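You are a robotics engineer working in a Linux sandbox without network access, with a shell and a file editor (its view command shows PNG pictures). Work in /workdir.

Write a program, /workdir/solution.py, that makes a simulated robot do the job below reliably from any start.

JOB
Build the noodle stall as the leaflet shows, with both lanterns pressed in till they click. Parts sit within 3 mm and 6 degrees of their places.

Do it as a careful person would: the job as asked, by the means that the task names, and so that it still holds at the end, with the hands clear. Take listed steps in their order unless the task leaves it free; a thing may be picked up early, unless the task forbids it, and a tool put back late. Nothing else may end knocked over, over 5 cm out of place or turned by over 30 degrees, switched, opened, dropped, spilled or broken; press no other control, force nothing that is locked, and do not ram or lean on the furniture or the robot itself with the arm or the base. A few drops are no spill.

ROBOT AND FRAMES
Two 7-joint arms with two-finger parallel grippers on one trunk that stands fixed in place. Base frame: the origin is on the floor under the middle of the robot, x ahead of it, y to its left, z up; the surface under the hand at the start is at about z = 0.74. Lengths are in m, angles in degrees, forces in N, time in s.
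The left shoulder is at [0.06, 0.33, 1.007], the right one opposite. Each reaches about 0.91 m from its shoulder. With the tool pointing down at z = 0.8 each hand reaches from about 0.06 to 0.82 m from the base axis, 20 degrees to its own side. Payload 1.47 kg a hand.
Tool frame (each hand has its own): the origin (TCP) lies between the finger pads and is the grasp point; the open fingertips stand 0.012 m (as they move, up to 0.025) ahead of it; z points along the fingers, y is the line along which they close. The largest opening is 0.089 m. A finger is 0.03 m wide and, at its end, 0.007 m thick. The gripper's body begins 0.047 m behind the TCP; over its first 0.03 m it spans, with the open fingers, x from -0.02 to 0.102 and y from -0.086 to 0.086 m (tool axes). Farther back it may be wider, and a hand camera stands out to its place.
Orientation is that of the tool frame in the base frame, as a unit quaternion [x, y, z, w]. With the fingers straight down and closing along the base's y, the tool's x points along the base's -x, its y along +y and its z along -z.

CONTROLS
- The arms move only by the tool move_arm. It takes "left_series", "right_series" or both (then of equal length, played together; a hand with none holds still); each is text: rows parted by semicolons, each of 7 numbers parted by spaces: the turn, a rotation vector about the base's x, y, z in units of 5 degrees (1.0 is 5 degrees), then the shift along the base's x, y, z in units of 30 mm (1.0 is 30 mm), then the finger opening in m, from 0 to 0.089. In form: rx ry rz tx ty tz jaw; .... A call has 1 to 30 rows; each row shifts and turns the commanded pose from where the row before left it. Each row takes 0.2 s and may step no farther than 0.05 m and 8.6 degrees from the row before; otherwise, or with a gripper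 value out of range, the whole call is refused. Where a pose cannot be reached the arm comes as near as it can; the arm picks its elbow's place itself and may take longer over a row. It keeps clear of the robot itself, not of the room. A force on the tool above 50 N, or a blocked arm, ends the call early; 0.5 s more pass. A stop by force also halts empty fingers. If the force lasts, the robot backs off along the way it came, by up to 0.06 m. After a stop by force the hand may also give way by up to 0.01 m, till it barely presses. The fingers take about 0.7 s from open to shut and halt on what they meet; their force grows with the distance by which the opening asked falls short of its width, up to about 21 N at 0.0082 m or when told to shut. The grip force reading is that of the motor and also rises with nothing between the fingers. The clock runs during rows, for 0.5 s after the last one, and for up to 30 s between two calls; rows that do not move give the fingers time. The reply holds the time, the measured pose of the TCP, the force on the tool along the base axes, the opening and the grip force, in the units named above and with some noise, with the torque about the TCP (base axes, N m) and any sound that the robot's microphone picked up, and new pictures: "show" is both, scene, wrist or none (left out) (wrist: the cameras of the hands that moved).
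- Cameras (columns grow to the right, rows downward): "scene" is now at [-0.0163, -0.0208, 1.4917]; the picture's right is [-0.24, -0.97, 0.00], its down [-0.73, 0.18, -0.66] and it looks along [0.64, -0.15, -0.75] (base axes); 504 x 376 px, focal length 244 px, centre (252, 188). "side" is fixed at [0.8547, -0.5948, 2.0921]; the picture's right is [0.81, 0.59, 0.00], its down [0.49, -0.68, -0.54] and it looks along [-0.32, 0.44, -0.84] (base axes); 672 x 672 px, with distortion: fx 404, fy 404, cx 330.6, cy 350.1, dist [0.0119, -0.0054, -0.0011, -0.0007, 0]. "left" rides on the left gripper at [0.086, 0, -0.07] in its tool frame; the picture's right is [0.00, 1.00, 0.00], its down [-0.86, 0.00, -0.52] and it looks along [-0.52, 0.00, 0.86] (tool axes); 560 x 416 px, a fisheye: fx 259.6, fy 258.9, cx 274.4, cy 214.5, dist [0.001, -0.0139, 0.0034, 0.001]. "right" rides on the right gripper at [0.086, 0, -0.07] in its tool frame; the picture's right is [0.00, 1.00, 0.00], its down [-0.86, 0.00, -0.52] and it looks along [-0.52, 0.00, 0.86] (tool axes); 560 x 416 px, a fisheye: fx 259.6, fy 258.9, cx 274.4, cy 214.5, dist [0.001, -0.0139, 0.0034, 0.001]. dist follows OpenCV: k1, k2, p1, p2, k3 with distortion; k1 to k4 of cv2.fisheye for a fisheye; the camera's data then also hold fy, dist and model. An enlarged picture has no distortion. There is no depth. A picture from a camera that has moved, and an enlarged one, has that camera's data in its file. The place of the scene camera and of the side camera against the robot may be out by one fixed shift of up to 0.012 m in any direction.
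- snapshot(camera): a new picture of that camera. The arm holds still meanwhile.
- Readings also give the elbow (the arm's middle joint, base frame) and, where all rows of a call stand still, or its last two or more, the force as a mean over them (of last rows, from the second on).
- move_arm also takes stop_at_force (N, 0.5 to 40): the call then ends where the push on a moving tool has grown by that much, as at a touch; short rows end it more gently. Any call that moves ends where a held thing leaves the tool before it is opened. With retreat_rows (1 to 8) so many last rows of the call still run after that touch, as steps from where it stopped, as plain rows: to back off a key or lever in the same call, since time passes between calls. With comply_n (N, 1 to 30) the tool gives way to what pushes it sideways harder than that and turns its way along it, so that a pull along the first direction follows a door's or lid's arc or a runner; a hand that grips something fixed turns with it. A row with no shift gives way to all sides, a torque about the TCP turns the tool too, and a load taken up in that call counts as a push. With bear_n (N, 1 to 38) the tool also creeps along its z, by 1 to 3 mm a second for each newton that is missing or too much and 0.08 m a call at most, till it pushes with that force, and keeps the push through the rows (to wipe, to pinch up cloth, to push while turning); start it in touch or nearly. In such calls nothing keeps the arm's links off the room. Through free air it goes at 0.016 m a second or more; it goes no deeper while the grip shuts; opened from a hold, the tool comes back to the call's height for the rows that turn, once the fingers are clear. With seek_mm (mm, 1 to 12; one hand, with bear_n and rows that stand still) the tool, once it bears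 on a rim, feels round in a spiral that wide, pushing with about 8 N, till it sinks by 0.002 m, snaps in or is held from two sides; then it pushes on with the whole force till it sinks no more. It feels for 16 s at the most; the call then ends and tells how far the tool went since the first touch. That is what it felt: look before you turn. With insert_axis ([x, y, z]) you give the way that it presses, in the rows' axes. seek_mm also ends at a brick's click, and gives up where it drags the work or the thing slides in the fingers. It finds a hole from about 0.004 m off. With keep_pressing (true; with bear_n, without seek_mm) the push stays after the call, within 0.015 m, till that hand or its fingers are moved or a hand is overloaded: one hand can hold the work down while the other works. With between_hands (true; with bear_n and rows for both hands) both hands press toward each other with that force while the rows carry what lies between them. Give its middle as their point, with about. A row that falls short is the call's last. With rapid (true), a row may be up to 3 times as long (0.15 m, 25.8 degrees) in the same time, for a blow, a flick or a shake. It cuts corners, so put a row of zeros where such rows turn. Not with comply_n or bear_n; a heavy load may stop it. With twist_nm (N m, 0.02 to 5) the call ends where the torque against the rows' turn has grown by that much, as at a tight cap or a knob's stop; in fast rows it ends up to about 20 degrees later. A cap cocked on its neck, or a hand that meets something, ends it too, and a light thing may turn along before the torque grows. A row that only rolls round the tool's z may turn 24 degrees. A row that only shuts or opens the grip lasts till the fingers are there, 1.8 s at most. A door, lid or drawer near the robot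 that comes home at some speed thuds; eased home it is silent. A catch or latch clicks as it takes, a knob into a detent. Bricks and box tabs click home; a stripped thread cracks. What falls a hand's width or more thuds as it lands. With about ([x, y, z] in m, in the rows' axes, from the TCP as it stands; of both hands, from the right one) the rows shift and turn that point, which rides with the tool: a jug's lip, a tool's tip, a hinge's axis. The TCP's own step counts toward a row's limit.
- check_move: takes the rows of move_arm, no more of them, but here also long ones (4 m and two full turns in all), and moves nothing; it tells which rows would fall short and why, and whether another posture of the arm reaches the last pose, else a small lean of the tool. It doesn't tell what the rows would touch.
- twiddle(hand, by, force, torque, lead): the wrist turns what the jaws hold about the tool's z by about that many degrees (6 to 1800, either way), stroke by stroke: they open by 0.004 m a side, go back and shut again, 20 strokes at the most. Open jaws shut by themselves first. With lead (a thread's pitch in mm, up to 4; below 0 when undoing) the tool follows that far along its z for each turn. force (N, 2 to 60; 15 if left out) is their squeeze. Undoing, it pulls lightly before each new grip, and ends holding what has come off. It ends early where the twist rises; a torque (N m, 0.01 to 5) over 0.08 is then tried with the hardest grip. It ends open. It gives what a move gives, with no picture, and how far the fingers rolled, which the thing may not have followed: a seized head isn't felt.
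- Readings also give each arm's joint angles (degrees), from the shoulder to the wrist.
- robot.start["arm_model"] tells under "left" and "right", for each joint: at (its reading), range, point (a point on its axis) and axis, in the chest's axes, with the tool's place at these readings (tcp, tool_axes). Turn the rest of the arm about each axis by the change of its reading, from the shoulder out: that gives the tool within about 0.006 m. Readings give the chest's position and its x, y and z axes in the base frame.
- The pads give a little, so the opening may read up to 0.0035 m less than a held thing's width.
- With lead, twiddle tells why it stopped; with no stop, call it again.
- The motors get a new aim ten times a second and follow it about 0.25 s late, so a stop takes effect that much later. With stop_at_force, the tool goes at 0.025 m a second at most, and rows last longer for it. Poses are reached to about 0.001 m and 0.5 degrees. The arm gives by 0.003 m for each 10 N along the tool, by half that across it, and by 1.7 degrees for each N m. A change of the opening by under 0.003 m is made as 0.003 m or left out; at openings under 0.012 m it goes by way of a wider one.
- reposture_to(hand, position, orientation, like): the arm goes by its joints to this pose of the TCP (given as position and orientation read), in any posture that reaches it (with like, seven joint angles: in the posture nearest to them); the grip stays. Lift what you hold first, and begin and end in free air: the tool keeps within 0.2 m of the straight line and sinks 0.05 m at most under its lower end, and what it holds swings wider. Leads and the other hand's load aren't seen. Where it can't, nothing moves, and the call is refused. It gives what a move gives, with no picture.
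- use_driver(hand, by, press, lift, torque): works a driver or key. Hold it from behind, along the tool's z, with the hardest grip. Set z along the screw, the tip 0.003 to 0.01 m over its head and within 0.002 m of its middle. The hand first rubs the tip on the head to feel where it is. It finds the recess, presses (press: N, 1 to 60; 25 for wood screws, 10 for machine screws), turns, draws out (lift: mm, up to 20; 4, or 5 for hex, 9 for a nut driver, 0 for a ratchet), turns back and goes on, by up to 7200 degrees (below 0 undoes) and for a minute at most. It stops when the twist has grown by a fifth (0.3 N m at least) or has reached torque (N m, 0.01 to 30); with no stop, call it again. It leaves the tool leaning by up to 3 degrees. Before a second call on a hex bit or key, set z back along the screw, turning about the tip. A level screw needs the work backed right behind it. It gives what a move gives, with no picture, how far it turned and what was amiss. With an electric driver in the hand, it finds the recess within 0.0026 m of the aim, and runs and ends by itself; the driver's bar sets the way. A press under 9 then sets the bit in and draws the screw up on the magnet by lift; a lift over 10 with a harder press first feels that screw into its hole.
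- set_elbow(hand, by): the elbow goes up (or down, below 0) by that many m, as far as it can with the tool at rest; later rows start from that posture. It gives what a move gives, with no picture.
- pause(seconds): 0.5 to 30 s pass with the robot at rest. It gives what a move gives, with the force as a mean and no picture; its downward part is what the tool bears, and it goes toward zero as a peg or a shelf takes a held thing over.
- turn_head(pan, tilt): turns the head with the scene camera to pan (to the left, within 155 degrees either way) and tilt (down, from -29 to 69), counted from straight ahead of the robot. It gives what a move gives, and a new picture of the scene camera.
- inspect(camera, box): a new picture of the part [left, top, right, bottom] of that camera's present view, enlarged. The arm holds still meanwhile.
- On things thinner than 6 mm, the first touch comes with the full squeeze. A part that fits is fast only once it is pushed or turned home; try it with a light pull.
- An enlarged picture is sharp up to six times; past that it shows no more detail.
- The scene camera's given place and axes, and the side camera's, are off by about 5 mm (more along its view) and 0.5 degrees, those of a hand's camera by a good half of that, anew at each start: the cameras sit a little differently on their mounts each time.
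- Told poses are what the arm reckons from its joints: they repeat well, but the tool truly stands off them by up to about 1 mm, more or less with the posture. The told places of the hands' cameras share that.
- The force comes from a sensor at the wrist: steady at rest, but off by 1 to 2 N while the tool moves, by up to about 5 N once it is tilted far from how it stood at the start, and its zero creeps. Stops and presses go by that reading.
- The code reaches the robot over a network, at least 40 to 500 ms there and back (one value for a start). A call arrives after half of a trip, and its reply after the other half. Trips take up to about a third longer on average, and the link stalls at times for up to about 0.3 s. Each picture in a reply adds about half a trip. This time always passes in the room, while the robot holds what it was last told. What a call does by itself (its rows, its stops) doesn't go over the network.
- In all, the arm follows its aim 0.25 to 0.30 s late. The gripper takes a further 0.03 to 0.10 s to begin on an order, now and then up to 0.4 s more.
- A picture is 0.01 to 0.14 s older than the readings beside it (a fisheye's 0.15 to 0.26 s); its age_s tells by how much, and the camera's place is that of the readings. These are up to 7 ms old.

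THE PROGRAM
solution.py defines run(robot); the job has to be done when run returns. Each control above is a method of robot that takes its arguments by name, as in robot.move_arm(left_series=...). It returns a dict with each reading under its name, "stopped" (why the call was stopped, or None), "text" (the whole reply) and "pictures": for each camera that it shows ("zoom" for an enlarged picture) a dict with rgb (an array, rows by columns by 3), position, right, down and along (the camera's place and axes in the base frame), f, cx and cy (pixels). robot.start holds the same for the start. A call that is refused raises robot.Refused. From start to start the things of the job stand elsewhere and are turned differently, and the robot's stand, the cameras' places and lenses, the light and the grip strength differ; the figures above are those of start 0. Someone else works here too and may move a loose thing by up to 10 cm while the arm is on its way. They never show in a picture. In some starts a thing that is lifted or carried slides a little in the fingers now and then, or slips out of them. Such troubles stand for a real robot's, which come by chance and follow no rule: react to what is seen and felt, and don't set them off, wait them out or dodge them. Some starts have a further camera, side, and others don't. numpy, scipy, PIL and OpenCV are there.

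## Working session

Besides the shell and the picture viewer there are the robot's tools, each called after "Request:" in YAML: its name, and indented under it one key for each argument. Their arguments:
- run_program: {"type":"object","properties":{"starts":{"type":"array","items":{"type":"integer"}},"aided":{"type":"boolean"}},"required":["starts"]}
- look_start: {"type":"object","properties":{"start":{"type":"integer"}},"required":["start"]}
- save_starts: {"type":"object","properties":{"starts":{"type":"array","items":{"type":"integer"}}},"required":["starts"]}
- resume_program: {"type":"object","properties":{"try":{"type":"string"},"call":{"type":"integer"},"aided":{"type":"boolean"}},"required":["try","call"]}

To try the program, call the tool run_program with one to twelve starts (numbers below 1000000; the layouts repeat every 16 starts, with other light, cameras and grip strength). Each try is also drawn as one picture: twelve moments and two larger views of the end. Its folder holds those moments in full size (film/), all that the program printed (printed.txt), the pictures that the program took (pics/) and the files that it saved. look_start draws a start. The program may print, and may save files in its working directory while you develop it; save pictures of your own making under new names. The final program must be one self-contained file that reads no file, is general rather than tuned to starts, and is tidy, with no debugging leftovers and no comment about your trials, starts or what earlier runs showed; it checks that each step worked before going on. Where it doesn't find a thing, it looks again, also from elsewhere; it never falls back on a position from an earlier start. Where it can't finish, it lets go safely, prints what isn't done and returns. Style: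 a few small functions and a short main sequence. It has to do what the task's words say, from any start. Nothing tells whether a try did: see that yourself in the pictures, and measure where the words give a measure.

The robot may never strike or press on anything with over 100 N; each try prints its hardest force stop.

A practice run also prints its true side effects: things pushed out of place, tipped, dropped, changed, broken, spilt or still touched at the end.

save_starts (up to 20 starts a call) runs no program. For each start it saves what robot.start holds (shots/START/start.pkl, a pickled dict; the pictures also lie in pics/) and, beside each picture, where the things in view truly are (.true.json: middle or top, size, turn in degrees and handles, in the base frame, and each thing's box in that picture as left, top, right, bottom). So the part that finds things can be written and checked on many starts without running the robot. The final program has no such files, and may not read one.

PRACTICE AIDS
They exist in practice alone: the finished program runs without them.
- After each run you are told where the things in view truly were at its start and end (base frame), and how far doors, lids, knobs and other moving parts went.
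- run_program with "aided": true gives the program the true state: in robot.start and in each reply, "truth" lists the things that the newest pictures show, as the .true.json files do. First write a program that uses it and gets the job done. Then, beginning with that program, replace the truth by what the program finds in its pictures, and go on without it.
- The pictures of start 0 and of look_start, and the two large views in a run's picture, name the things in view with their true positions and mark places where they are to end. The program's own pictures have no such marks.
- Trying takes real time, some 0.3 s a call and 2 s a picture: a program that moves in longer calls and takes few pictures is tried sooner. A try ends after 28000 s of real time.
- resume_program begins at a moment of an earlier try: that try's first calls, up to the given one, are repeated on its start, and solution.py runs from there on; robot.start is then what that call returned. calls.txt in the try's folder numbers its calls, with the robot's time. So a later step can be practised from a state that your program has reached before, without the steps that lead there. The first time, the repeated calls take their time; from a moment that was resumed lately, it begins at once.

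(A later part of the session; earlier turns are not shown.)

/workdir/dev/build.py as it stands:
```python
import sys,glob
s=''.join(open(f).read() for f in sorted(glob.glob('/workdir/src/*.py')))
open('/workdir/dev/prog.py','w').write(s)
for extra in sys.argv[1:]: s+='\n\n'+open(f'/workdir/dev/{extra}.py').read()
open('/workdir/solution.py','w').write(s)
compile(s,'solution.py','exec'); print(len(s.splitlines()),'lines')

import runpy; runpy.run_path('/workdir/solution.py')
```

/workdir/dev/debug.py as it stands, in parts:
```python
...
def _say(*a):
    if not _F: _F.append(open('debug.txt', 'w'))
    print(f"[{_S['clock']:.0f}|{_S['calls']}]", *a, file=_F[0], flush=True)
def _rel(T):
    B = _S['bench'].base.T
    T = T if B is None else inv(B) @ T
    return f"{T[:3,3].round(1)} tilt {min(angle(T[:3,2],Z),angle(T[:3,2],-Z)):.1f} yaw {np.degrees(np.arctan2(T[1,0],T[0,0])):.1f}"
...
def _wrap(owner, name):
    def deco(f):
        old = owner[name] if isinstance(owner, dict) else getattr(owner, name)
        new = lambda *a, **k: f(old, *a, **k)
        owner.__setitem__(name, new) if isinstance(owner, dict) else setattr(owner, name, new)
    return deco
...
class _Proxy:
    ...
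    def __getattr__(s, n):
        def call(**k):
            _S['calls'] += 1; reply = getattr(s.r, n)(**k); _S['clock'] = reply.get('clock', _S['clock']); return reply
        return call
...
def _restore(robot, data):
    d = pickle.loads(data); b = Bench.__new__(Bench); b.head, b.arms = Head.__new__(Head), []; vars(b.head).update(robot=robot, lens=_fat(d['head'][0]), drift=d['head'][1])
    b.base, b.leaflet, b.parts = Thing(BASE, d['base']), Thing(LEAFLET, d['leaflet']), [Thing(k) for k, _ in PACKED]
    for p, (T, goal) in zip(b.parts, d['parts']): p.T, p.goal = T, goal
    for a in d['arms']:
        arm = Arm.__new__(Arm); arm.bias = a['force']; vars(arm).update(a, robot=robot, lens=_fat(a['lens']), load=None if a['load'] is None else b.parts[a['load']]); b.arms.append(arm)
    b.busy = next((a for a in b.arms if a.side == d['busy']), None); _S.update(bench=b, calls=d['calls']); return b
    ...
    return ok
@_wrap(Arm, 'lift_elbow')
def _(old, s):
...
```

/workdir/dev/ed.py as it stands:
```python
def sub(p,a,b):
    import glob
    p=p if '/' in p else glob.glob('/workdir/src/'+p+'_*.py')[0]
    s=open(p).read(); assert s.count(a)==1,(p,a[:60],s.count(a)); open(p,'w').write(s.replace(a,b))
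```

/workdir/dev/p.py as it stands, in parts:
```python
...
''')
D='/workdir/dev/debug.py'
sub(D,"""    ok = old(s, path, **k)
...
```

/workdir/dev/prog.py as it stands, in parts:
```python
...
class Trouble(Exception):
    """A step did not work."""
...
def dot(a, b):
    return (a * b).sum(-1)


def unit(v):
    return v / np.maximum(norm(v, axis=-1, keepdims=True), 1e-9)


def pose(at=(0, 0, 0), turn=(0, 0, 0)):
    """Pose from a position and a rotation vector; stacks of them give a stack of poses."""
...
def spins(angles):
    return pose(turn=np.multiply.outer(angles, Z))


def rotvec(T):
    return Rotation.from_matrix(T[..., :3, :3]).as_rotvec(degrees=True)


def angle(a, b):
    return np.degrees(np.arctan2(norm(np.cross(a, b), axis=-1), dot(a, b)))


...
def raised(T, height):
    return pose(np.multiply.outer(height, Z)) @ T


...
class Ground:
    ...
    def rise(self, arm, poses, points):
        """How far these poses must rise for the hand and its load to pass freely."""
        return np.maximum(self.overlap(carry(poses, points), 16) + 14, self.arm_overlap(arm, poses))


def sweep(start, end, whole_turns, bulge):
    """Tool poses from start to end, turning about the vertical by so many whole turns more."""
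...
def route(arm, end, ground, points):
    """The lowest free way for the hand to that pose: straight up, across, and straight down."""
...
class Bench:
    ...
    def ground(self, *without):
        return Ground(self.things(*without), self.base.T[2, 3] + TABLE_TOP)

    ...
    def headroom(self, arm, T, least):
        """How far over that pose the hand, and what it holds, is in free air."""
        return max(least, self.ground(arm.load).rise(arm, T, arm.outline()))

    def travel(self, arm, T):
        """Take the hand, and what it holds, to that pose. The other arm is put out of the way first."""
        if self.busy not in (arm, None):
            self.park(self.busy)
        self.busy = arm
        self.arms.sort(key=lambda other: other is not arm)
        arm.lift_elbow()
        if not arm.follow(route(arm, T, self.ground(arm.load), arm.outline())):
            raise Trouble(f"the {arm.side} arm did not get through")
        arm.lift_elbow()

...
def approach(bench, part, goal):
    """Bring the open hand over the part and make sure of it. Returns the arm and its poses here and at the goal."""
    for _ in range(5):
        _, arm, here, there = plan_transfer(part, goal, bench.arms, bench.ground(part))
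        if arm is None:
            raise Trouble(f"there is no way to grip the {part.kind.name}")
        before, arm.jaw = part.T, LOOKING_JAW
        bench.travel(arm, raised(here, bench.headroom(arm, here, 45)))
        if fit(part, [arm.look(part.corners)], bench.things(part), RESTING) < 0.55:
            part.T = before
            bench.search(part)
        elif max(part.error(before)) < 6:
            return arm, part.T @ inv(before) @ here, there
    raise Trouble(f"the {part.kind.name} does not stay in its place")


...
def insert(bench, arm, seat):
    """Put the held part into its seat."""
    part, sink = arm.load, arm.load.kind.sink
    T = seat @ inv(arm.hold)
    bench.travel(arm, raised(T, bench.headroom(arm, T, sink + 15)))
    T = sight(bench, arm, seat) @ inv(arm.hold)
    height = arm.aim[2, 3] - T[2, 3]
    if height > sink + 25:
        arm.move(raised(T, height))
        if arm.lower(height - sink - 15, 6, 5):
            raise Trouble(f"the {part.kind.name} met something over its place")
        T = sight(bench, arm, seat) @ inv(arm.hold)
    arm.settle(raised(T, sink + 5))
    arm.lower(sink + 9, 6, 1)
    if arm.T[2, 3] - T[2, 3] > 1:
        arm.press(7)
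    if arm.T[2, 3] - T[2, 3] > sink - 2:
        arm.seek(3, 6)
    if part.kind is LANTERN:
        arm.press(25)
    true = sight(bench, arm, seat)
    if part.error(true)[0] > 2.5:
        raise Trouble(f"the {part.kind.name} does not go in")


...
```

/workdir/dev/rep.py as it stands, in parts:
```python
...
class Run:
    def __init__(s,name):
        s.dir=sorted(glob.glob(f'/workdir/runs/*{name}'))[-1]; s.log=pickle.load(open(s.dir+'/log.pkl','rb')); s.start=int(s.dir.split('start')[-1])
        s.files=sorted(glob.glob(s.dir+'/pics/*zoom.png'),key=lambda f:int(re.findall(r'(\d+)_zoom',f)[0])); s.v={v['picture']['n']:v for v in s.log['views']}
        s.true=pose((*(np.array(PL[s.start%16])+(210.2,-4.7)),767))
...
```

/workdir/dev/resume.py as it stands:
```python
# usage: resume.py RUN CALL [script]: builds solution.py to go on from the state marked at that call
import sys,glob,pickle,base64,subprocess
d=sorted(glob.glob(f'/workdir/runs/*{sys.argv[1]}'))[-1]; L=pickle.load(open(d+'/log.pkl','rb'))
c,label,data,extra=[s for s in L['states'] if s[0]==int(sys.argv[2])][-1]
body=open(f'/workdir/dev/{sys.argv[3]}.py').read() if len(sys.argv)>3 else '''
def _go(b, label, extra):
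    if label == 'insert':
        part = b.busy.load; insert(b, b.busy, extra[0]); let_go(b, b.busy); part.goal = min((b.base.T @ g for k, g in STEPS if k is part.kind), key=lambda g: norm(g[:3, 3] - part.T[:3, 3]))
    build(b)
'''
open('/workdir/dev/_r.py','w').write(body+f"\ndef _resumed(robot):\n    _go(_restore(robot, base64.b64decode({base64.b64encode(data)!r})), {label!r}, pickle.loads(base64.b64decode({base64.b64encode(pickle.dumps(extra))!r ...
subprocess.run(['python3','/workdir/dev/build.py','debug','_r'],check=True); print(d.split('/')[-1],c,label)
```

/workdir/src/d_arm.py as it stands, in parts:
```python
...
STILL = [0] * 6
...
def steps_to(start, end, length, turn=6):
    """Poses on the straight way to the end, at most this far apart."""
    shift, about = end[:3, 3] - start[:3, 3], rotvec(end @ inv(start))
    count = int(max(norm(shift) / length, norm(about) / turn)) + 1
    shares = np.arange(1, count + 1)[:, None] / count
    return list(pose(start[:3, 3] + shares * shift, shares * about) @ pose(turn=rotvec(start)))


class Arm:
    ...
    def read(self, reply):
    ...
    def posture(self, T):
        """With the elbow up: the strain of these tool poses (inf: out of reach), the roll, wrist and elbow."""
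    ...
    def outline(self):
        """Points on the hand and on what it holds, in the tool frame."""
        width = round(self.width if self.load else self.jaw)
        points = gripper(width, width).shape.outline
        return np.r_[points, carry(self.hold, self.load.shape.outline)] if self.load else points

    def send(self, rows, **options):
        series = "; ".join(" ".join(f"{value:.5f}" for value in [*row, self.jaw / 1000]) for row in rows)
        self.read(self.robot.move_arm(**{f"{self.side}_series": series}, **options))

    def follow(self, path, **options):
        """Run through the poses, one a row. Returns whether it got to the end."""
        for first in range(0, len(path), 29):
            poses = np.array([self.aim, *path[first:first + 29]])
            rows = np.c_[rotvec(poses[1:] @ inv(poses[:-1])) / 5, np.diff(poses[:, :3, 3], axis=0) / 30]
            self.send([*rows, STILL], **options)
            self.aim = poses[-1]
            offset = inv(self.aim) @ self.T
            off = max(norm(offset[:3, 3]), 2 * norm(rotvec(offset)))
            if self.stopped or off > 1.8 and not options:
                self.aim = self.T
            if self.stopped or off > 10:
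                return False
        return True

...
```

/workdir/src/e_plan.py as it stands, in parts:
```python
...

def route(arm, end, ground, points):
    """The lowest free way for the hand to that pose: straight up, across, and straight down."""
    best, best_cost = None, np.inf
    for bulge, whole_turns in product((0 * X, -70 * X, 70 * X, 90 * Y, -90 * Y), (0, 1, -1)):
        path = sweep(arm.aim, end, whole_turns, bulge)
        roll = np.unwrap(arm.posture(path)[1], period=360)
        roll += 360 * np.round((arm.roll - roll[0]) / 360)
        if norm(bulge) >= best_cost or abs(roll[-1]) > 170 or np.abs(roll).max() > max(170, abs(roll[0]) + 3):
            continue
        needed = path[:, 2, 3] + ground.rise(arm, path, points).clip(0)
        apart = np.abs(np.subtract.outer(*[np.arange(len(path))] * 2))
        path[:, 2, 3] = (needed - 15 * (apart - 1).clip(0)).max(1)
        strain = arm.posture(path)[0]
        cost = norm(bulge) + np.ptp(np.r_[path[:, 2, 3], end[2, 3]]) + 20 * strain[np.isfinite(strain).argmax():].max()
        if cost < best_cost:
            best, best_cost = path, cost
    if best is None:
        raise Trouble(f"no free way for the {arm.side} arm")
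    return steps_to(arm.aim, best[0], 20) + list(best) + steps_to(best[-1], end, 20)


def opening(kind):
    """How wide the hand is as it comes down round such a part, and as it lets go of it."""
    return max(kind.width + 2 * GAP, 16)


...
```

```bash
cd /workdir; tail -30 runs/017_start15/debug.txt | cut -c1-260; ls runs/017_start15
```

```text
[772|521]   sight foot [-0.23 -0.21 20.82] rot [-2.17 -0.37  0.07] | seat [0.41 0.89 0.31]
[781|525]     lower 16.0 F6: went 12.7 hit False f [-0.4  0.1  2.4] [-46.7   1.   39.3] tilt 0.3 yaw -50.9
[781|529]   fit#128 pot [102, 103, 104, 105] 0.53 moved [ 0.  -0.4 -0. ] [-0.6  0.2 -0.4]
[781|529]   fit#129 pot [102, 103, 104, 105] 0.53 moved [ 0. -0.  0.] [-0.  -0.  -0.4]
[781|529]   fit#130 counter plank [102, 103, 104, 105] 0.86 moved [ 0.9 -0.4 -0.5] [-0.   0.7  0. ]
[781|529]   sight foot [ 0.5  -0.86 -0.48] rot [-0.85  0.18 -0.05] | seat [ 1.32  0.51 -0.23]
[787|537]   DONE pot foot [ 1.53 -0.2  -0.5 ] rot [ 0.05  0.01 -0.12]
[787|537] STEP lantern [-87.  86. -12.] tilt 0.0 yaw -0.0
[800|542]   fit#135 lantern [110] 0.70 moved [-0.2 -0.4 -1. ] [ 1.7 -0.5 -0.5]
[807|546]     shut right 21.7 [-120.1 -414.8   11.4] tilt 21.4 yaw 78.4 roll -143 f [-0.1  0.5 -0.7]
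[820|555]   fit#138 base [114] 0.09 moved [-0.2  0.  -0.1] [ 0. -0. -0.]
[820|555]   fit#139 lantern [111, 112, 113] 0.65 moved [0.9 0.3 0. ] [-0.1  0.3  0.2]
[820|555]   sight foot [ 1.14 -0.17 29.47] rot [-0.56  0.23 -0.09] | seat 
[828|558]     lower 21.0 F6: went 15.2 hit True f [-0.1  0.9 -1.4] [-86.9  86.3 -10.2] tilt 0.2 yaw -22.2
[833|562]       relax from f [-1.2  0.2  6.6] went [-0.6 -0.6  0.4] [-0.05  0.33  0.46]
[833|562]     press (7,) went [-0.4 -0.6  0.1] f [ 1.3  0.9 -1.8] [-87.1  85.7 -10.1] tilt 0.3 yaw -21.8
[836|563]     !  | heard: snap
[840|567]       relax from f [-1.6  1.3 24. ] went [-0.2 -0.5  0.4] [0.13 1.15 0.32]
[840|567]     press (25,) went [-0.1  0.8 -2.5] f [ 1.4  2.7 -2.1] [-85.6  84.8 -12. ] tilt 2.2 yaw -22.1
[840|571]   fit#143 base [118] 0.16 moved [-0.3 -0.1 -0.1] [-0.   0.   0.1]
[840|571]   fit#144 lantern [115, 116, 117] 0.62 moved [-0.  -0.5  1. ] [ 0.9  1.2 -0. ]
[840|571]   fit#145 lantern [115, 116, 117] 0.61 moved [-0.2  0.1 -0.1] [0.3 0.3 0.2]
[840|571]   sight foot [ 0.12 -0.07  0.56] rot [-0.3  -0.19 -0.1 ] | seat 
[846|579]   fit#148 base [122] 0.14 moved [-0.4 -0.1 -0.2] [ 0. -0.  0.]
[846|579]   DONE lantern foot [-0.47 -0.38  0.84] rot [-0.84  0.33  0.04]
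[846|579] STEP lantern [-87. -86. -12.] tilt 0.0 yaw -0.0
[859|584]   fit#150 lantern [123] 0.82 moved [-0.9 -0.4 -0.3] [ 0.6  0.8 -0.7]
[866|588]     shut right 22.0 [  26.7 -401.5   12.9] tilt 16.6 yaw -31.6 roll -2 f [ 0.8  0.3 -1.6]
[869|590]   TROUBLE no free way for the right arm
[869|590] end 677s real
calls.txt
debug.txt
film
film.png
log.pkl
pics
printed.txt
solution.py
```

```bash
cd /workdir/dev; python3 build.py debug >/dev/null; cat > st.py <<'EOF'
# load a marked state offline: from st import *; b,label,extra=load('017_start15',590)
import sys,glob,pickle,runpy
G=runpy.run_path('/workdir/dev/_dbg.py') if False else None
src=''.join(open(f).read() for f in sorted(glob.glob('/workdir/src/*.py')))+'\n'+open('/workdir/dev/debug.py').read().replace("open('debug.txt', 'w')","__import__('sys').stdout")
exec(compile(src,'prog','exec'),globals())
def load(run,call=None):
    d=sorted(glob.glob(f'/workdir/runs/*{run}'))[-1]; L=pickle.load(open(d+'/log.pkl','rb'))
    c,label,data,extra=[s for s in L['states'] if call is None or s[0]==call][-1]
    return _restore(None,data),label,extra
EOF
cat > t12.py <<'EOF'
from st import *
from st import _rel
b,label,extra=load('017_start15'); arm=b.busy; print(label,arm.side,arm.roll,_rel(arm.T))
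seat=extra[0]; T=seat@inv(arm.hold); print(_rel(T), arm.posture(T)[:2], b.headroom(arm,T,27))
end=raised(T,b.headroom(arm,T,27)); ground=b.ground(arm.load); points=arm.outline()
print(arm.posture(end)[:2])
for bulge, whole_turns in product((0 * X, -70 * X, 70 * X, 90 * Y, -90 * Y), (0, 1, -1)):
        path = sweep(arm.aim, end, whole_turns, bulge)
        roll = np.unwrap(arm.posture(path)[1], period=360)
        roll += 360 * np.round((arm.roll - roll[0]) / 360)
        needed = path[:, 2, 3] + ground.rise(arm, path, points).clip(0)
        apart = np.abs(np.subtract.outer(*[np.arange(len(path))] * 2))
        path[:, 2, 3] = (needed - 15 * (apart - 1).clip(0)).max(1)
        strain = arm.posture(path)[0]
        print(bulge,whole_turns,roll[[0,-1]].round(),abs(roll).max().round(),strain.round(1) if abs(roll[-1])<170 else '', (path[:,2,3]-767).round() if abs(roll[-1])<170 else '')
EOF
python3 t12.py
```

```text
insert right -1.1 [  26.5 -401.8   38.2] tilt 16.6 yaw -31.6
[-102.2  -85.8   58.5] tilt 60.1 yaw 179.8 (np.float64(0.003789964700260894), np.float64(-20.05139956411043)) 27
(np.float64(0.04483146521830543), np.float64(-24.69402726734028))
[0. 0. 0.] 0 [ 31. 335.] 335.0  
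[0. 0. 0.] 1 [ 31. -25.] 42.0 [0.5 0.6 0.8 1.  inf inf inf inf inf inf inf inf inf inf inf inf inf inf inf inf inf inf inf inf inf inf inf inf inf inf inf inf 0.9 0.7 0.6 0.4 0.3 0.2] [ 39.  40.  42.  43.  44.  46.  47.  48.  50.  51.  52.  53.  55.  56.  57.  63.  68.  73.  74.  78.  78.  78.  78.  78.  77.  75.  73.  82.  97. 112. 127. 129. 130. 131. 131. 131. 131. 127.]
[0. 0. 0.] -1 [ 31. 695.] 695.0  
[-70.  -0.  -0.] 0 [ 31. 335.] 335.0  
[-70.  -0.  -0.] 1 [ 31. -25.] 35.0 [0.5 0.7 0.9 inf inf inf inf inf inf inf inf inf inf inf inf inf inf inf inf inf inf inf inf inf inf inf inf inf 0.9 0.8 0.6 0.5 0.4 0.3 0.2 0.1 0.1 0. ] [39. 40. 42. 43. 44. 46. 47. 48. 50. 51. 53. 56. 60. 70. 77. 78. 80. 81. 81. 81. 79. 79. 79. 78. 78. 75. 73. 74. 75. 79. 81. 82. 83. 84. 85. 85. 86. 86.]
[-70.  -0.  -0.] -1 [ 31. 695.] 695.0  
[70.  0.  0.] 0 [ 31. 335.] 335.0  
[70.  0.  0.] 1 [ 31. -25.] 54.0 [0.  0.1 0.1 0.2 0.3 0.4 0.5 0.6 0.7 inf inf inf inf inf inf inf inf inf inf inf inf inf inf inf inf inf inf inf inf inf inf inf inf inf inf 1.  0.7 0.4] [124. 125. 125. 125. 124. 124. 123. 123. 121. 106.  91.  76.  61.  56.  57.  59.  60.  61.  71.  86. 101. 116. 124. 128. 128. 128. 123. 133. 148. 163. 178. 193. 206. 206. 206. 206. 191. 176.]
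[70.  0.  0.] -1 [ 31. 695.] 695.0  
[ 0. 90.  0.] 0 [ 31. 335.] 335.0  
[ 0. 90.  0.] 1 [ 31. -25.] 31.0 [0.5 0.6 0.8 1.  inf inf inf inf inf inf inf inf inf inf inf inf inf inf inf inf inf inf inf inf inf inf inf inf inf inf inf inf 1.  0.9 0.7 0.5 0.3 0.2] [ 39.  40.  42.  43.  44.  46.  47.  48.  50.  51.  52.  53.  55.  56.  66.  81.  92. 107. 122. 137. 152. 167. 182. 188. 190. 193. 196. 198. 199. 199. 199. 194. 193. 184. 169. 154. 139. 124.]
[ 0. 90.  0.] -1 [ 31. 695.] 695.0  
[ -0. -90.  -0.] 0 [ 31. 335.] 335.0  
[ -0. -90.  -0.] 1 [ 31. -25.] 82.0 [0.5 0.6 0.8 1.  inf inf inf inf inf inf inf inf inf inf inf inf inf inf inf 1.  0.8 0.8 inf inf inf inf inf inf inf inf inf 0.9 0.7 0.5 0.5 0.4 0.3 0.2] [ 39.  40.  42.  43.  44.  46.  47.  48.  50.  51.  52.  53.  55.  56.  57.  59.  60.  61.  63.  64.  65.  66.  74.  89.  99. 101. 101. 101. 100.  98.  95.  93.  90.  90. 105. 120. 120. 120.]
[ -0. -90.  -0.] -1 [ 31. 695.] 695.0  
```

```bash
cd /workdir/dev; python3 -c "
import pickle,numpy as np
s=pickle.load(open('/workdir/shots/0/start.pkl','rb')); m=s['arm_model']
for side in m:
    print(side)
    for k,v in m[side].items(): print(' ',k,np.round(np.array(v),3).tolist())
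"; grep -h "joint angles" ../runs/017_start15/printed.txt | head -3; tail -5 ../runs/017_start15/calls.txt | cut -c1-250
```

```text
left
  at [60.42, -19.76, -21.05, 115.37, -7.07, 83.28, -138.64]
  range [[-175.0, 175.0], [-116.0, 118.0], [-175.0, 175.0], [-3.0, 181.0], [-175.0, 175.0], [-95.0, 178.0], [-175.0, 175.0]]
  point [[0.06, 0.33, 0.0], [0.06, 0.33, 0.0], [0.011, 0.416, 0.276], [0.05, 0.385, 0.292], [0.319, 0.162, 0.328], [0.319, 0.162, 0.328], [0.376, 0.112, 0.231]]
  axis [[0.0, 0.0, -1.0], [0.87, 0.494, 0.0], [0.167, -0.294, -0.941], [0.645, 0.755, -0.121], [-0.746, 0.656, 0.118], [0.661, 0.751, 0.001], [0.0, -0.001, 1.0]]
586 862.1 s move_arm
587 864.5 s move_arm
588 865.5 s move_arm
589 867.8 s move_arm
590 869.2 s set_elbowTraceback (most recent call last):
    return bound(*args, **kwds)
numpy._core._exceptions._UFuncOutputCastingError: Cannot cast ufunc 'multiply' output from dtype('float64') to dtype('bool') with casting rule 'same_kind'

During handling of the above exception, another exception occurred:

Traceback (most recent call last):
  File "<string>", line 6, in <module>
    for k,v in m[side].items(): print(' ',k,np.round(np.array(v),3).tolist())
                                            ~~~~~~~~^^^^^^^^^^^^^^^
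numpy._core._exceptions._UFuncOutputCastingError: Cannot cast ufunc 'multiply' output from dtype('float64') to dtype('bool') with casting rule 'same_kind'
```

View /workdir/runs/017_start15/film.png

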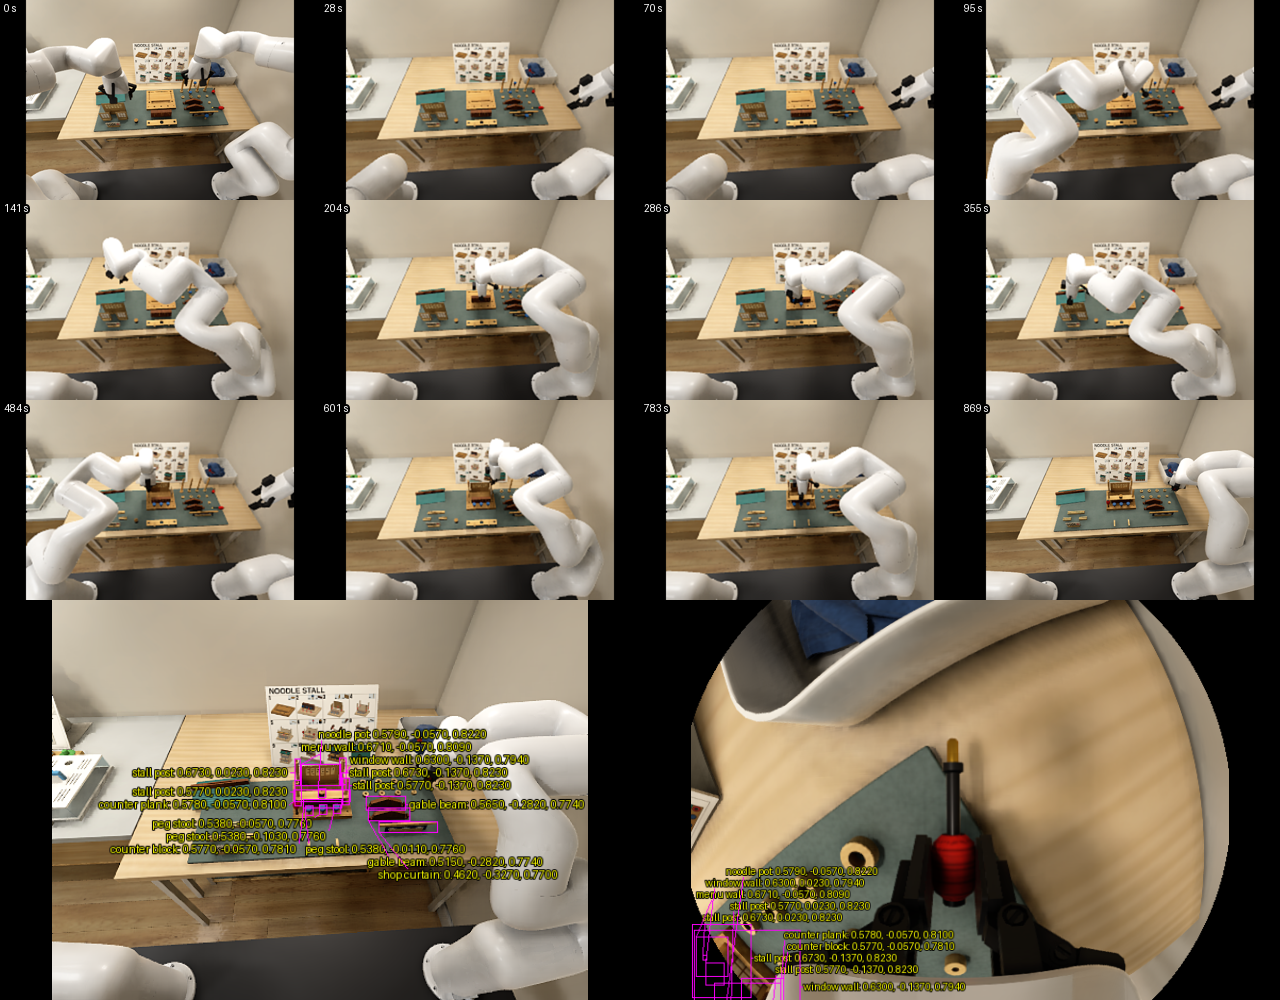

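```bash
cd /workdir/dev; cat > x.py <<'EOF'
from ed import sub
sub('e','''def sweep(start, end, whole_turns, bulge):
    """Tool poses from start to end, turning about the vertical by so many whole turns more."""''','''def sweep(start, end, whole_turns, bulge, power):
    """Tool poses from start to end, turning about the vertical by so many whole turns more.

    The higher the power, the more upright the tool is on the way.
    """''')
sub('e','''    count = int(max((norm(shift) + 3 * norm(bulge)) / 24, (abs(yaw) + norm(leans[1] - leans[0])) / 7)) + 2
    t = np.linspace(0, 1, count)[:, None]
    at = start[:3, 3] + t * shift + np.sin(np.pi * t) * bulge
    return pose(at, leans[0] + t * (leans[1] - leans[0])) @ spins(t[:, 0] * yaw) @ first''','''    tilting = norm(leans[1] - leans[0]) if power == 1 else power * norm(leans, axis=1).max()
    t = np.linspace(0, 1, int(max((norm(shift) + 3 * norm(bulge)) / 24, (abs(yaw) + tilting) / 7)) + 2)[:, None]
    at = start[:3, 3] + t * shift + np.sin(np.pi * t) * bulge
    return pose(at, (1 - t) ** power * leans[0] + t ** power * leans[1]) @ spins(t[:, 0] * yaw) @ first''')
sub('e','''    for bulge, whole_turns in product((0 * X, -70 * X, 70 * X, 90 * Y, -90 * Y), (0, 1, -1)):
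        path = sweep(arm.aim, end, whole_turns, bulge)''','''    for bulge, power, whole_turns in product((0 * X, -70 * X, 70 * X, 90 * Y, -90 * Y), (1, 4), (0, 1, -1)):
        path = sweep(arm.aim, end, whole_turns, bulge, power)''')
sub('e','''cost = norm(bulge) + np.ptp(''','''cost = norm(bulge) + 3 * power + np.ptp(''')
EOF
python3 x.py; cat > t12.py <<'EOF'
from st import *
from st import _rel
b,label,extra=load('017_start15'); arm=b.busy
seat=extra[0]; T=seat@inv(arm.hold)
end=raised(T,b.headroom(arm,T,27)); ground=b.ground(arm.load); points=arm.outline()
p=np.array(route(arm,end,ground,points)); print(len(p),arm.posture(p)[0].round(1),arm.posture(p)[1].round(), (p[:,2,3]-767).round())
EOF
python3 t12.py; python3 - <<'EOF'
import pickle
L=pickle.load(open('/workdir/runs/017_start15/log.pkl','rb')); print([(s[0],s[1]) for s in L['states']][-4:])
EOF
python3 resume.py 017_start15 589
```

```text
[0|589]   TROUBLE no free way for the right arm
[(537, 'step'), (547, 'insert'), (579, 'step'), (589, 'insert')]
1357 lines
017_start15 589 insertTraceback (most recent call last):
  File "/workdir/dev/t12.py", line 6, in <module>
    p=np.array(route(arm,end,ground,points)); print(len(p),arm.posture(p)[0].round(1),arm.posture(p)[1].round(), (p[:,2,3]-767).round())
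               ~~~~~^^^^^^^^^^^^^^^^^^^^^^^
  File "prog", line 813, in route
st.Trouble: no free way for the right arm
```

```bash
cd /workdir/dev; cat > t12.py <<'EOF'
from st import *
from st import _rel
b,label,extra=load('017_start15'); arm=b.busy
seat=extra[0]; T=seat@inv(arm.hold)
end=raised(T,b.headroom(arm,T,27)); ground=b.ground(arm.load); points=arm.outline()
def parts(self,T):
        axis = T[..., :3, 2]
        flange = T[..., :3, 3] - 247 * axis
        forearm = unit(flange - self.shoulder)
        for _ in range(5):
            offset = unit(forearm - dot(forearm, axis)[..., None] * axis)
            wrist = flange - 76 * offset
            out, reach = unit(wrist - self.shoulder), norm(wrist - self.shoulder, axis=-1)
            up = unit(Z - out[..., 2:] * out)
            bend = np.arccos(((reach ** 2 + 351 ** 2 - 298 ** 2) / (702 * reach)).clip(-1, 1))[..., None]
            forearm = np.cos(bend + 0.22) * out - np.sin(bend + 0.22) * up
        return reach.round(), norm((wrist - self.shoulder)[..., :2], axis=-1).round(), angle(forearm, axis).round()
print(arm.elbow, arm.posture(arm.T)[3], arm.T[:3,2], parts(arm,arm.T))
for power in (1,4):
    path = sweep(arm.aim, end, 1, 0*X, power)
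    print(*parts(arm,path),sep='\n')
EOF
python3 t12.py
```

```text
[ 264.1 -267.1 1214. ] [ 245.69 -367.6  1237.02] [ 0.24 -0.15 -0.96] (np.float64(468.0), np.float64(468.0), np.float64(25.0))
[468. 459. 449. 440. 432. 423. 415. 406. 397. 388. 380. 373. 365. 357. 350. 344. 339. 336. 334. 336. 341. 348. 356. 363. 368. 368. 366. 363. 359. 355. 350. 346. 342. 338. 334. 330. 327. 325.]
[468. 458. 449. 440. 432. 423. 415. 406. 397. 388. 380. 373. 365. 357. 350. 344. 339. 335. 334. 336. 341. 348. 355. 362. 366. 366. 364. 360. 356. 352. 348. 343. 339. 335. 332. 329. 326. 323.]
[25. 22. 20. 18. 16. 14. 12. 10.  8.  6.  6.  6.  6.  7.  8. 10. 11. 13. 13. 14. 13. 12. 11. 11. 11. 12. 13. 15. 17. 19. 21. 23. 25. 27. 29. 31. 33. 35.]
[468. 469. 469. 470. 470. 471. 471. 471. 471. 471. 471. 471. 471. 470. 470. 469. 468. 467. 466. 465. 464. 463. 461. 460. 458. 456. 454. 452. 450. 447. 445. 442. 439. 436. 433. 429. 426. 422. 418.
 413. 409. 404. 399. 394. 388. 383. 377. 371. 365. 359. 353. 347. 341. 333. 325. 319. 315. 316. 323. 335. 346. 348. 346. 340. 332. 325.]
[468. 468. 469. 469. 469. 470. 470. 470. 470. 470. 469. 469. 469. 468. 467. 467. 466. 465. 464. 462. 461. 460. 458. 456. 454. 452. 450. 448. 446. 443. 441. 438. 435. 432. 428. 425. 421. 417. 413.
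 409. 404. 400. 395. 390. 385. 379. 374. 368. 362. 357. 351. 345. 339. 331. 324. 318. 315. 315. 322. 334. 343. 345. 342. 337. 330. 323.]
[25. 26. 27. 29. 30. 31. 32. 33. 34. 35. 35. 36. 37. 37. 38. 38. 39. 39. 40. 40. 40. 40. 41. 41. 41. 41. 41. 40. 40. 40. 39. 39. 39. 38. 37. 37. 36. 35. 34. 33. 32. 30. 29. 27. 26. 24. 22. 20. 18.
 16. 14. 12. 10.  8.  8.  9. 10. 11. 11. 12. 14. 17. 20. 25. 30. 35.]
```

```bash
cd /workdir; grep -l check_move dev/*.py; grep -n -i -B1 -A3 "check_move" dev/e*.py | head -40; grep -h -i -E "fall short|would|posture" runs/00*/printed.txt | cut -c1-400 | sort | uniq -c | sort -rn | head -12
```

```text
dev/e3.py
dev/e3.py-12-    for i in range(3): H.run([[0,0,0,0,0,0,0.089]]); rep('zero')
dev/e3.py:13:    print(robot.check_move(right_series='0 0 0 20 0 0 0.089;0 0 0 -20 0 0 0.089'))
dev/e3.py:14:    print(robot.check_move(right_series='0 0 -30 0 0 0 0.089'))
dev/e3.py:15:    print(robot.check_move(right_series='0 0 0 1 0 0 0.089'))
dev/e3.py-16-    for p in ([0.3,-0.3,0.95],[0.25,-0.3,0.95],[0.2,-0.3,0.95],[0.25,-0.45,0.95],[0.3,-0.1,0.95],[0.7,-0.3,0.95],[0.76,-0.3,0.95],[0.8,-0.3,0.95],[0.5,-0.3,0.95]):
dev/e3.py-17-        H.go(p,rz(90)@DOWN); rep(p); print([l for l in H.r['text'].split('\n') if ':' not in l or 'short' in l or 'reach' in l])
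      1 {'stopped': None, 'text': 'right hand would fall short: row 1, 2 (row 1: the arm is stretched; short by 0.313 m and 0.0 degrees; another posture of the arm reaches the last pose)', 'right hand would fall short': 'row 1, 2 (row 1: the arm is stretched; short by 0.313 m and 0.0 degrees; another posture of the arm reaches the last pose)', 'pictures': {}}
      1 ["right hand out of reach, approached as far as the arm can: row 2 (row 2: the arm would meet the robot's body; short by 0.007 m and 0.0 degrees)"]
      1 ["right hand out of reach, approached as far as the arm can: row 1 (row 1: the arm would meet the robot's body; short by 0.026 m and 0.0 degrees)"]
```

```bash
cd /workdir; grep -h "stopped': None, 'text'" runs/00*/printed.txt | cut -c1-500; grep -h -i "reach" runs/01[3-7]*/debug.txt | cut -c1-250 | head -20; grep -h -E "elbow moved|off by" runs/01[6-7]*/debug.txt | cut -c1-250 | head -20
```

```text
{'stopped': None, 'text': 'right hand would fall short: row 1, 2 (row 1: the arm is stretched; short by 0.313 m and 0.0 degrees; another posture of the arm reaches the last pose)', 'right hand would fall short': 'row 1, 2 (row 1: the arm is stretched; short by 0.313 m and 0.0 degrees; another posture of the arm reaches the last pose)', 'pictures': {}}
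{'stopped': None, 'text': 'every row is in reach', 'every row is in reach': '', 'pictures': {}}
{'stopped': None, 'text': 'every row is in reach', 'every row is in reach': '', 'pictures': {}}
[18|8]     ! None | right hand out of reach, approached as far as the arm can: row 1
[20|10]     ! None | right hand out of reach, approached as far as the arm can: row 1
[55|24]     ! None | right hand out of reach, approached as far as the arm can: row 1
[105|43]     ! None | right hand out of reach, approached as far as the arm can: row 1
[30|9]     !  | right hand out of reach, approached as far as the arm can: row 1
[31|11]     !  | right hand out of reach, approached as far as the arm can: row 1
[70|25]     !  | right hand out of reach, approached as far as the arm can: row 1
[121|46]     !  | left hand out of reach, approached as far as the arm can: row 1
[122|47]     !  | right hand out of reach, approached as far as the arm can: row 1
[452|277]     !  | right hand out of reach, approached as far as the arm can: row 1
[453|278]     !  | left hand out of reach, approached as far as the arm can: row 1
[110|41]     !  | left hand out of reach, approached as far as the arm can: row 1
[512|319]     !  | left hand out of reach, approached as far as the arm can: row 1
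[512|320]     !  | right hand out of reach, approached as far as the arm can: row 1
[473|287]       off by [3.62 2.54 5.12] [-132.5, -42.1, 147.0, 64.1, 21.6, 79.4, 17.4]
[512|319]       elbow moved tool [-0.   0.2 -0.1] [-159.7, 63.0, 130.6, 134.4, -23.5, 88.7, 108.8] [-173.5, 50.8, 135.7, 135.3, -12.5, 83.8, 96.1]
[512|320]       elbow moved tool [-0.1 -0.2  0.2] 0 [-174.8, 41.3, 147.0, 137.5, -1.7, 74.1, 103.2]
[545|343]       off by [-0.67  1.57 -1.25] [-133.4, -47.7, 147.4, 70.7, 46.2, 60.3, 109.1]
```

```bash
cd /workdir/dev; cat > x.py <<'EOF'
from ed import sub
s=open('/workdir/src/e_plan.py').read()
a=s.index('def route('); b=s.index('def opening(')
s=s[:a]+'''def route(arm, end, ground, points, onward=()):
    """The lowest free way for the hand to that pose: straight up, across, and straight down.

    The arm must be able to go on from there through the onward poses.
    """
    options = []
    for bulge, power, whole_turns in product((0 * X, -70 * X, 70 * X, 90 * Y, -90 * Y), (1, 4), (0, 1, -1)):
        path = sweep(arm.aim, end, whole_turns, bulge, power)
        roll = np.unwrap(arm.posture(path)[1], period=360)
        roll += 360 * np.round((arm.roll - roll[0]) / 360)
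        needed = path[:, 2, 3] + ground.rise(arm, path, points).clip(0)
        apart = np.abs(np.subtract.outer(*[np.arange(len(path))] * 2))
        path[:, 2, 3] = (needed - 15 * (apart - 1).clip(0)).max(1)
        strain = arm.posture(path)[0].clip(0, 4).max() + (np.abs(roll[len(path) // 5:]).max() - 165).clip(0) / 10
        options.append((norm(bulge) + len(path) / 2 + np.ptp(np.r_[path[:, 2, 3], end[2, 3]]) + 20 * strain, path))
    for _, path in sorted(options, key=lambda option: option[0]):
        if arm.reaches([*path[:-1:len(path) // 22 + 1], path[-1], end, *onward]):
            return steps_to(arm.aim, path[0], 20) + list(path) + steps_to(path[-1], end, 20)
    raise Trouble(f"no free way for the {arm.side} arm")


'''+s[b:]
open('/workdir/src/e_plan.py','w').write(s)
sub('d','''    def send(self, rows, **options):
        series = "; ".join(" ".join(f"{value:.5f}" for value in [*row, self.jaw / 1000]) for row in rows)
        self.read(self.robot.move_arm(**{f"{self.side}_series": series}, **options))
''','''    def rows(self, path):
        poses = np.array([self.aim, *path])
        return np.c_[rotvec(poses[1:] @ inv(poses[:-1])) / 5, np.diff(poses[:, :3, 3], axis=0) / 30]

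    def series(self, rows):
        lines = (" ".join(f"{value:.5f}" for value in [*row, self.jaw / 1000]) for row in rows)
        return {f"{self.side}_series": "; ".join(lines)}

    def reaches(self, path):
        try:
            return "short" not in self.robot.check_move(**self.series(self.rows(path)))["text"]
        except self.robot.Refused:
            return False

    def send(self, rows, **options):
        self.read(self.robot.move_arm(**self.series(rows), **options))
''')
sub('d','''            poses = np.array([self.aim, *path[first:first + 29]])
            rows = np.c_[rotvec(poses[1:] @ inv(poses[:-1])) / 5, np.diff(poses[:, :3, 3], axis=0) / 30]
            self.send([*rows, STILL], **options)
            self.aim = poses[-1]
''','''            poses = path[first:first + 29]
            self.send([*self.rows(poses), STILL], **options)
            self.aim = poses[-1]
''')
sub('f','''    def travel(self, arm, T):''','''    def travel(self, arm, T, onward=()):''')
sub('f','''self.ground(arm.load), arm.outline())):''','''self.ground(arm.load), arm.outline(), onward)):''')
sub('g','''        bench.travel(arm, raised(here, bench.headroom(arm, here, 45)))''','''        bench.travel(arm, raised(here, bench.headroom(arm, here, 45)), [here])''')
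sub('g','''    bench.travel(arm, raised(T, bench.headroom(arm, T, sink + 15)))''','''    bench.travel(arm, raised(T, bench.headroom(arm, T, sink + 15)), [T])''')
sub('/workdir/dev/debug.py','''@_wrap(Arm, 'lift_elbow')''','''@_wrap(Arm, 'reaches')
def _(old, s, path):
    r = old(s, path)
    if not r: _say('      no reach', _S.get('text', '')[:170])
    return r
@_wrap(Bench, 'travel')
def _(old, s, arm, *a):
    old(s, arm, *a); j = np.array(arm.reply[arm.side + '_joint angles'])
    if arm.load or abs(j[[0, 2, 4]]).max() > 110 or j[5] < 15: _say('      joints', arm.side, j.round())
@_wrap(Arm, 'lift_elbow')''')
sub('/workdir/dev/debug.py','''_S['clock'] = reply.get('clock', _S['clock']); return reply''','''_S['clock'] = reply.get('clock', _S['clock']); _S['text'] = reply['text']; return reply''')
EOF
python3 x.py; python3 resume.py 017_start15 589
```

```text
1378 lines
017_start15 589 insert
```

Request:
resume_program:
  try: "017_start15"
  call: 589

```text
start 15: the program ran to its end; ended at 1044 s after 137 calls; force stops 0; side effects: stall curtain is still touched; picture: runs/018_start15/film.png
truly, at the start (base frame, m): stall post middle [0.68, -0.222, 0.817], turned -90.0 degrees; stall post middle [0.68, -0.282, 0.817], turned -90.0 degrees; stall post middle [0.68, -0.342, 0.817], turned -90.0 degrees; stall post middle [0.68, -0.402, 0.817], turned -90.0 degrees; peg stool middle [0.745, -0.337, 0.761], turned -36.0 degrees; peg stool middle [0.639, -0.276, 0.77], turned 153.0 degrees; peg stool middle [0.434, -0.338, 0.77], turned 0.0 degrees; menu wall middle [0.51, 0.243, 0.803], turned -90.0 degrees; window wall middle [0.462, 0.293, 0.788], turned -90.0 degrees; window wall middle [0.462, 0.193, 0.788], turned -90.0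 degrees; counter block middle [0.474, -0.052, 0.775], turned -90.0 degrees; counter plank middle [0.415, -0.052, 0.762], turned -90.0 degrees; noodle pot middle [0.435, 0.107, 0.764], turned 122.0 degrees; gable beam middle [0.565, -0.282, 0.774], turned 0.0 degrees; gable beam middle [0.515, -0.282, 0.774], turned 0.0 degrees; shop curtain middle [0.462, -0.327, 0.77], turned -90.0 degrees
truly, at the end (base frame, m): stall post middle [0.673, 0.023, 0.823], turned -71.0 degrees; stall post middle [0.577, 0.023, 0.823], turned -59.0 degrees; stall post middle [0.674, -0.137, 0.823], turned -69.0 degrees; stall post middle [0.577, -0.137, 0.823], turned -72.0 degrees; peg stool middle [0.537, -0.057, 0.776], turned 4.0 degrees; peg stool middle [0.537, -0.103, 0.776], turned 167.0 degrees; peg stool middle [0.537, -0.011, 0.776], turned -24.0 degrees; menu wall middle [0.67, -0.056, 0.809], turned -90.0 degrees; window wall middle [0.629, 0.024, 0.794], turned -179.0 degrees; window wall middle [0.629, -0.136, 0.794], turned -179.0 degrees; counter block middle [0.577, -0.057, 0.781], turned -90.0 degrees; counter plank middle [0.577, -0.056, 0.81], turned -90.0 degrees; noodle pot middle [0.577, -0.057, 0.822], turned 102.0 degrees; gable beam middle [0.626, 0.023, 0.904], turned -90.0 degrees; gable beam middle [0.627, -0.137, 0.904], turned 91.0 degrees; shop curtain middle [0.569, -0.057, 0.886], turned -90.0 degrees
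```

```bash
cd /workdir; cut -c1-220 runs/018_start15/debug.txt
```

```text
[877|593]       off by [1.4  2.38 0.36] [-78.6, -50.8, 112.0, 154.5, 5.1, -38.1, -124.1]
[879|594]     !  | right hand out of reach, approached as far as the arm can: row 1
[879|594]       elbow moved tool [-0.  -0.2  0.4] [-78.6, -50.8, 112.0, 154.5, 5.1, -38.1, -124.1] [-111.3, -29.2, 152.2, 150.1, 38.6, -48.6, -170.5]
[879|594]       joints right [-111.  -29.  152.  150.   39.  -49. -170.]
[879|598]   fit#3 lantern [0, 1, 2, 3] 0.64 moved [1.5 0.3 0.9] [ 0.  -1.4  0. ]
[879|598]   sight foot [ 4.36  2.62 28.81] rot [-0.1  -1.21 -0.03] | seat 
[888|603]     lower 21.0 F6: went 14.2 hit True f [-0.8  0.7 -1.3] [-87.8 -85.5 -10. ] tilt 0.5 yaw 7.8
[892|606]       relax from f [-2.2  0.4  6.5] went [-0.4  0.   0.3] [0.   0.36 0.  ]
[892|606]     press (7,) went [-0.6  0.4 -0.2] f [-0.2  0.2 -1.1] [-87.7 -85.4 -10.1] tilt 0.3 yaw 7.5
[895|607]     !  | heard: snap
[898|610]       relax from f [-1.8  0.6 22.6] went [0.  0.2 0.5] [-0.42  1.59  0.28]
[898|610]     press (25,) went [-0.2  0.1 -1.9] f [ 0.6 -0.4 -1.3] [-86.5 -85.6 -11.6] tilt 1.4 yaw 7.7
[898|614]   fit#8 lantern [4, 5, 6, 7] 0.58 moved [ 0.5 -0.1  0.6] [ 0.1  0.9 -0. ]
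[898|614]   fit#9 lantern [4, 5, 6, 7] 0.56 moved [ 0.2 -0.2  0.1] [-0.5 -0.3  0.1]
[898|614]   sight foot [ 0.81 -0.32  0.84] rot [-0.5  -0.92  0.06] | seat 
[904|622]   fit#13 lantern [8, 9, 10, 11] 0.62 moved [ 0.2  0.1 -0.1] [0.5 1.2 0. ]
[904|622] STEP gable beam [  0.  80. 112.] tilt 0.0 yaw 90.0
[907|623]     !  | right hand out of reach, approached as far as the arm can: row 1
[907|623]       elbow moved tool [ 0.1 -0.1  0.4] [-84.1, -34.5, 121.9, 154.9, 25.2, -39.2, -152.1] [-103.0, -25.4, 143.9, 152.4, 38.6, -45.3, -171.2]
[914|626]       joints right [-145.  -20.  145.  118.   28.   49. -108.]
[921|631]     shut right 13.9 [ -59.8 -227.5   29.7] tilt 10.8 yaw 89.9 roll -115 f [ 0.1  0.  -0.7]
[930|635]       off by [ 1.88  0.15 -0.37] [-117.3, -40.4, 136.3, 75.1, 24.5, 65.5, 19.4]
[931|636]       joints right [-131.  -35.  158.   76.    8.   63.   28.]
[931|640]   fit#18 gable beam [13, 14, 15, 16] 0.65 moved [0.9 0.2 1.5] [0.2 1.  0.4]
[931|640]   sight foot [ 1.14  0.62 27.45] rot [0.37 1.04 0.4 ] | seat [0.49 0.34 0.35]
[939|642]     lower 21.0 F6: went 16.9 hit True f [ 0.6 -0.1 -0.5] [  1.4  80.2 112.6] tilt 0.1 yaw -89.9
[939|646]   fit#27 post [17, 18, 19, 20] 0.79 moved [ 0.7 -0.   0.1] [-0.1  0.4 -0. ]
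[939|646]   fit#28 post [17, 18, 19, 20] 0.94 moved [0.7 0.2 0.1] [-0.2  0.4 -0.1]
[939|646]   sight foot [ 0.11 -0.61  0.05] rot [ 0.46 -0.17 -0.  ] | seat [1.21 0.43 0.42]
[945|654]   fit#32 gable beam [21, 22, 23, 24] 0.80 moved [-1.2  0.2 -0. ] [-0.4 -0.2 -0.1]
[945|654]   DONE gable beam foot [ 0.21 -0.24  0.45] rot [ 0.11 -0.36  0.07]
[945|654] STEP gable beam [  0. -80. 112.] tilt 0.0 yaw 90.0
[952|657]       off by [-1.16 -0.6  -1.35] [-125.6, -12.6, 130.8, 129.3, 14.4, 43.3, 85.1]
[952|657]       joints right [-126.  -13.  131.  129.   14.   43.   85.]
[952|658]   fit#33 gable beam [25] 0.84 moved [-0.3  0.3 -0.6] [-0.3 -0.1 -0.1]
[959|662]     shut right 13.9 [-110.1 -224.2   28.5] tilt 0.3 yaw -90.1 roll 79 f [ 0.6 -0.2 -1.3]
[966|665]       joints right [-137.  -29.  148.   85.   16.   71.    9.]
[966|669]   fit#37 gable beam [26, 27, 28, 29] 0.75 moved [ 0.9  1.1 -0.1] [ 0.6 -0.   0.1]
[966|669]   fit#39 post [26, 27, 28, 29] 0.86 moved [0.6 0.1 0.2] [0.  0.1 0. ]
[966|669]   sight foot [ 0.47  0.49 27.09] rot [ 0.31 -0.22  0.25] | seat [0.14 0.25 0.37]
[976|674]     lower 21.0 F6: went 16.8 hit True f [ 0.8  0.1 -0.1] [  1.3 -79.8 112.7] tilt 0.4 yaw 90.1
[976|678]   fit#46 post [30, 31, 32, 33] 0.88 moved [ 0.8  0.3 -0. ] [-0.4  0.3 -0. ]
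[976|678]   fit#47 post [30, 31, 32, 33] 0.97 moved [ 0.8  0.2 -0.1] [-0.2  0.1  0. ]
[976|678]   sight foot [ 0.21 -0.37  0.15] rot [-0.21 -0.31  0.27] | seat [0.98 0.47 0.33]
[983|686]   fit#51 gable beam [34, 35, 36, 37] 0.80 moved [-1.4 -0.1 -0.1] [ 0.1 -0.3  0.1]
[983|686]   DONE gable beam foot [-0.07  0.12  0.42] rot [-0.08 -0.57  0.22]
[983|686] STEP curtain [-58.7   0.   87. ] tilt 0.0 yaw -0.0
[990|689]       joints right [-128.    2.  129.  140.   -2.   42.   91.]
[990|690]   fit#52 curtain [38] 1.00 moved [-0.6  0.8 -0.5] [ 0.1 -0.1 -0.2]
[998|696]     shut right 5.9 [-163.5 -269.2   36.5] tilt 0.4 yaw -90.0 roll 83 f [ 0.1  0.1 -0.6]
[1006|700]       joints right [-129.  -23.  152.   87.   11.   73.  110.]
[1006|704]   fit#56 curtain [39, 40, 41, 42] 0.84 moved [ 0.5 -0.   2.4] [-0.3  0.4  0.2]
[1006|704]   fit#59 gable beam [39, 40, 41, 42] 0.73 moved [ 0.6 -0.4 -0.3] [ 1.   0.  -0.3]
[1006|704]   sight foot [ 1.43  0.31 72.  ] rot [-0.22  0.48  0.68] | seat [ 0.2  -0.12  0.39]
[1011|706]     lower 50.0 F6: went 49.6 hit False f [ 0.6 -0.4 -1.1] [-58.2   0.2 109.5] tilt 0.2 yaw -0.0
[1011|710]   fit#65 gable beam [43, 44, 45, 46] 0.73 moved [0.6 0.4 0.3] [-1.5  0.3  0.3]
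[1011|710]   sight foot [-0.3   0.16 22.52] rot [ 0.34 -0.03  0.24] | seat [0.62 0.12 0.31]
[1019|715]     lower 16.0 F6: went 0.1 hit True f [ 0.7 -0.4 -0.2] [-57.1   0.7  99.2] tilt 0.0 yaw -0.5
[1024|719]       relax from f [ 0.  -0.7  7.9] went [-1.7  -0.59 -0.01] [0.09 0.57 0.  ]
[1024|719]     press (7,) went [-0.8 -0.4 -0.3] f [ 0.9  0.  -0.6] [-58.2   0.4  98.9] tilt 0.2 yaw -0.5
[1041|720]     !  | the right tool went since the first touch: [0.0022, 0.0003, 0.0001]
[1043|722]       relax from f [ 0.9 -0.3  4.9] went [-0.7 -0.8  0.1] [-0.    0.16  0.89]
[1043|722]     seek (3, 6) went [2.5  0.09 0.11] f [ 0.8  0.  -0.5] [-55.5   0.6  99. ] tilt 0.2 yaw -0.3
[1043|726]   fit#72 gable beam [47, 48, 49, 50] 0.81 moved [ 1.4 -0.4 -0. ] [ 0.3 -0.3  0.2]
[1043|726]   fit#73 gable beam [47, 48, 49, 50] 0.71 moved [ 1.5 -0.1 -0. ] [-0.3  0.1 -0.8]
[1043|726]   sight foot [ 1.45  0.25 11.34] rot [-0.02 -0.5   0.02] | seat [ 2.09 -0.05  0.27]
[1043|726]   TROUBLE the curtain does not go in
[1043|726] end 393s real
```

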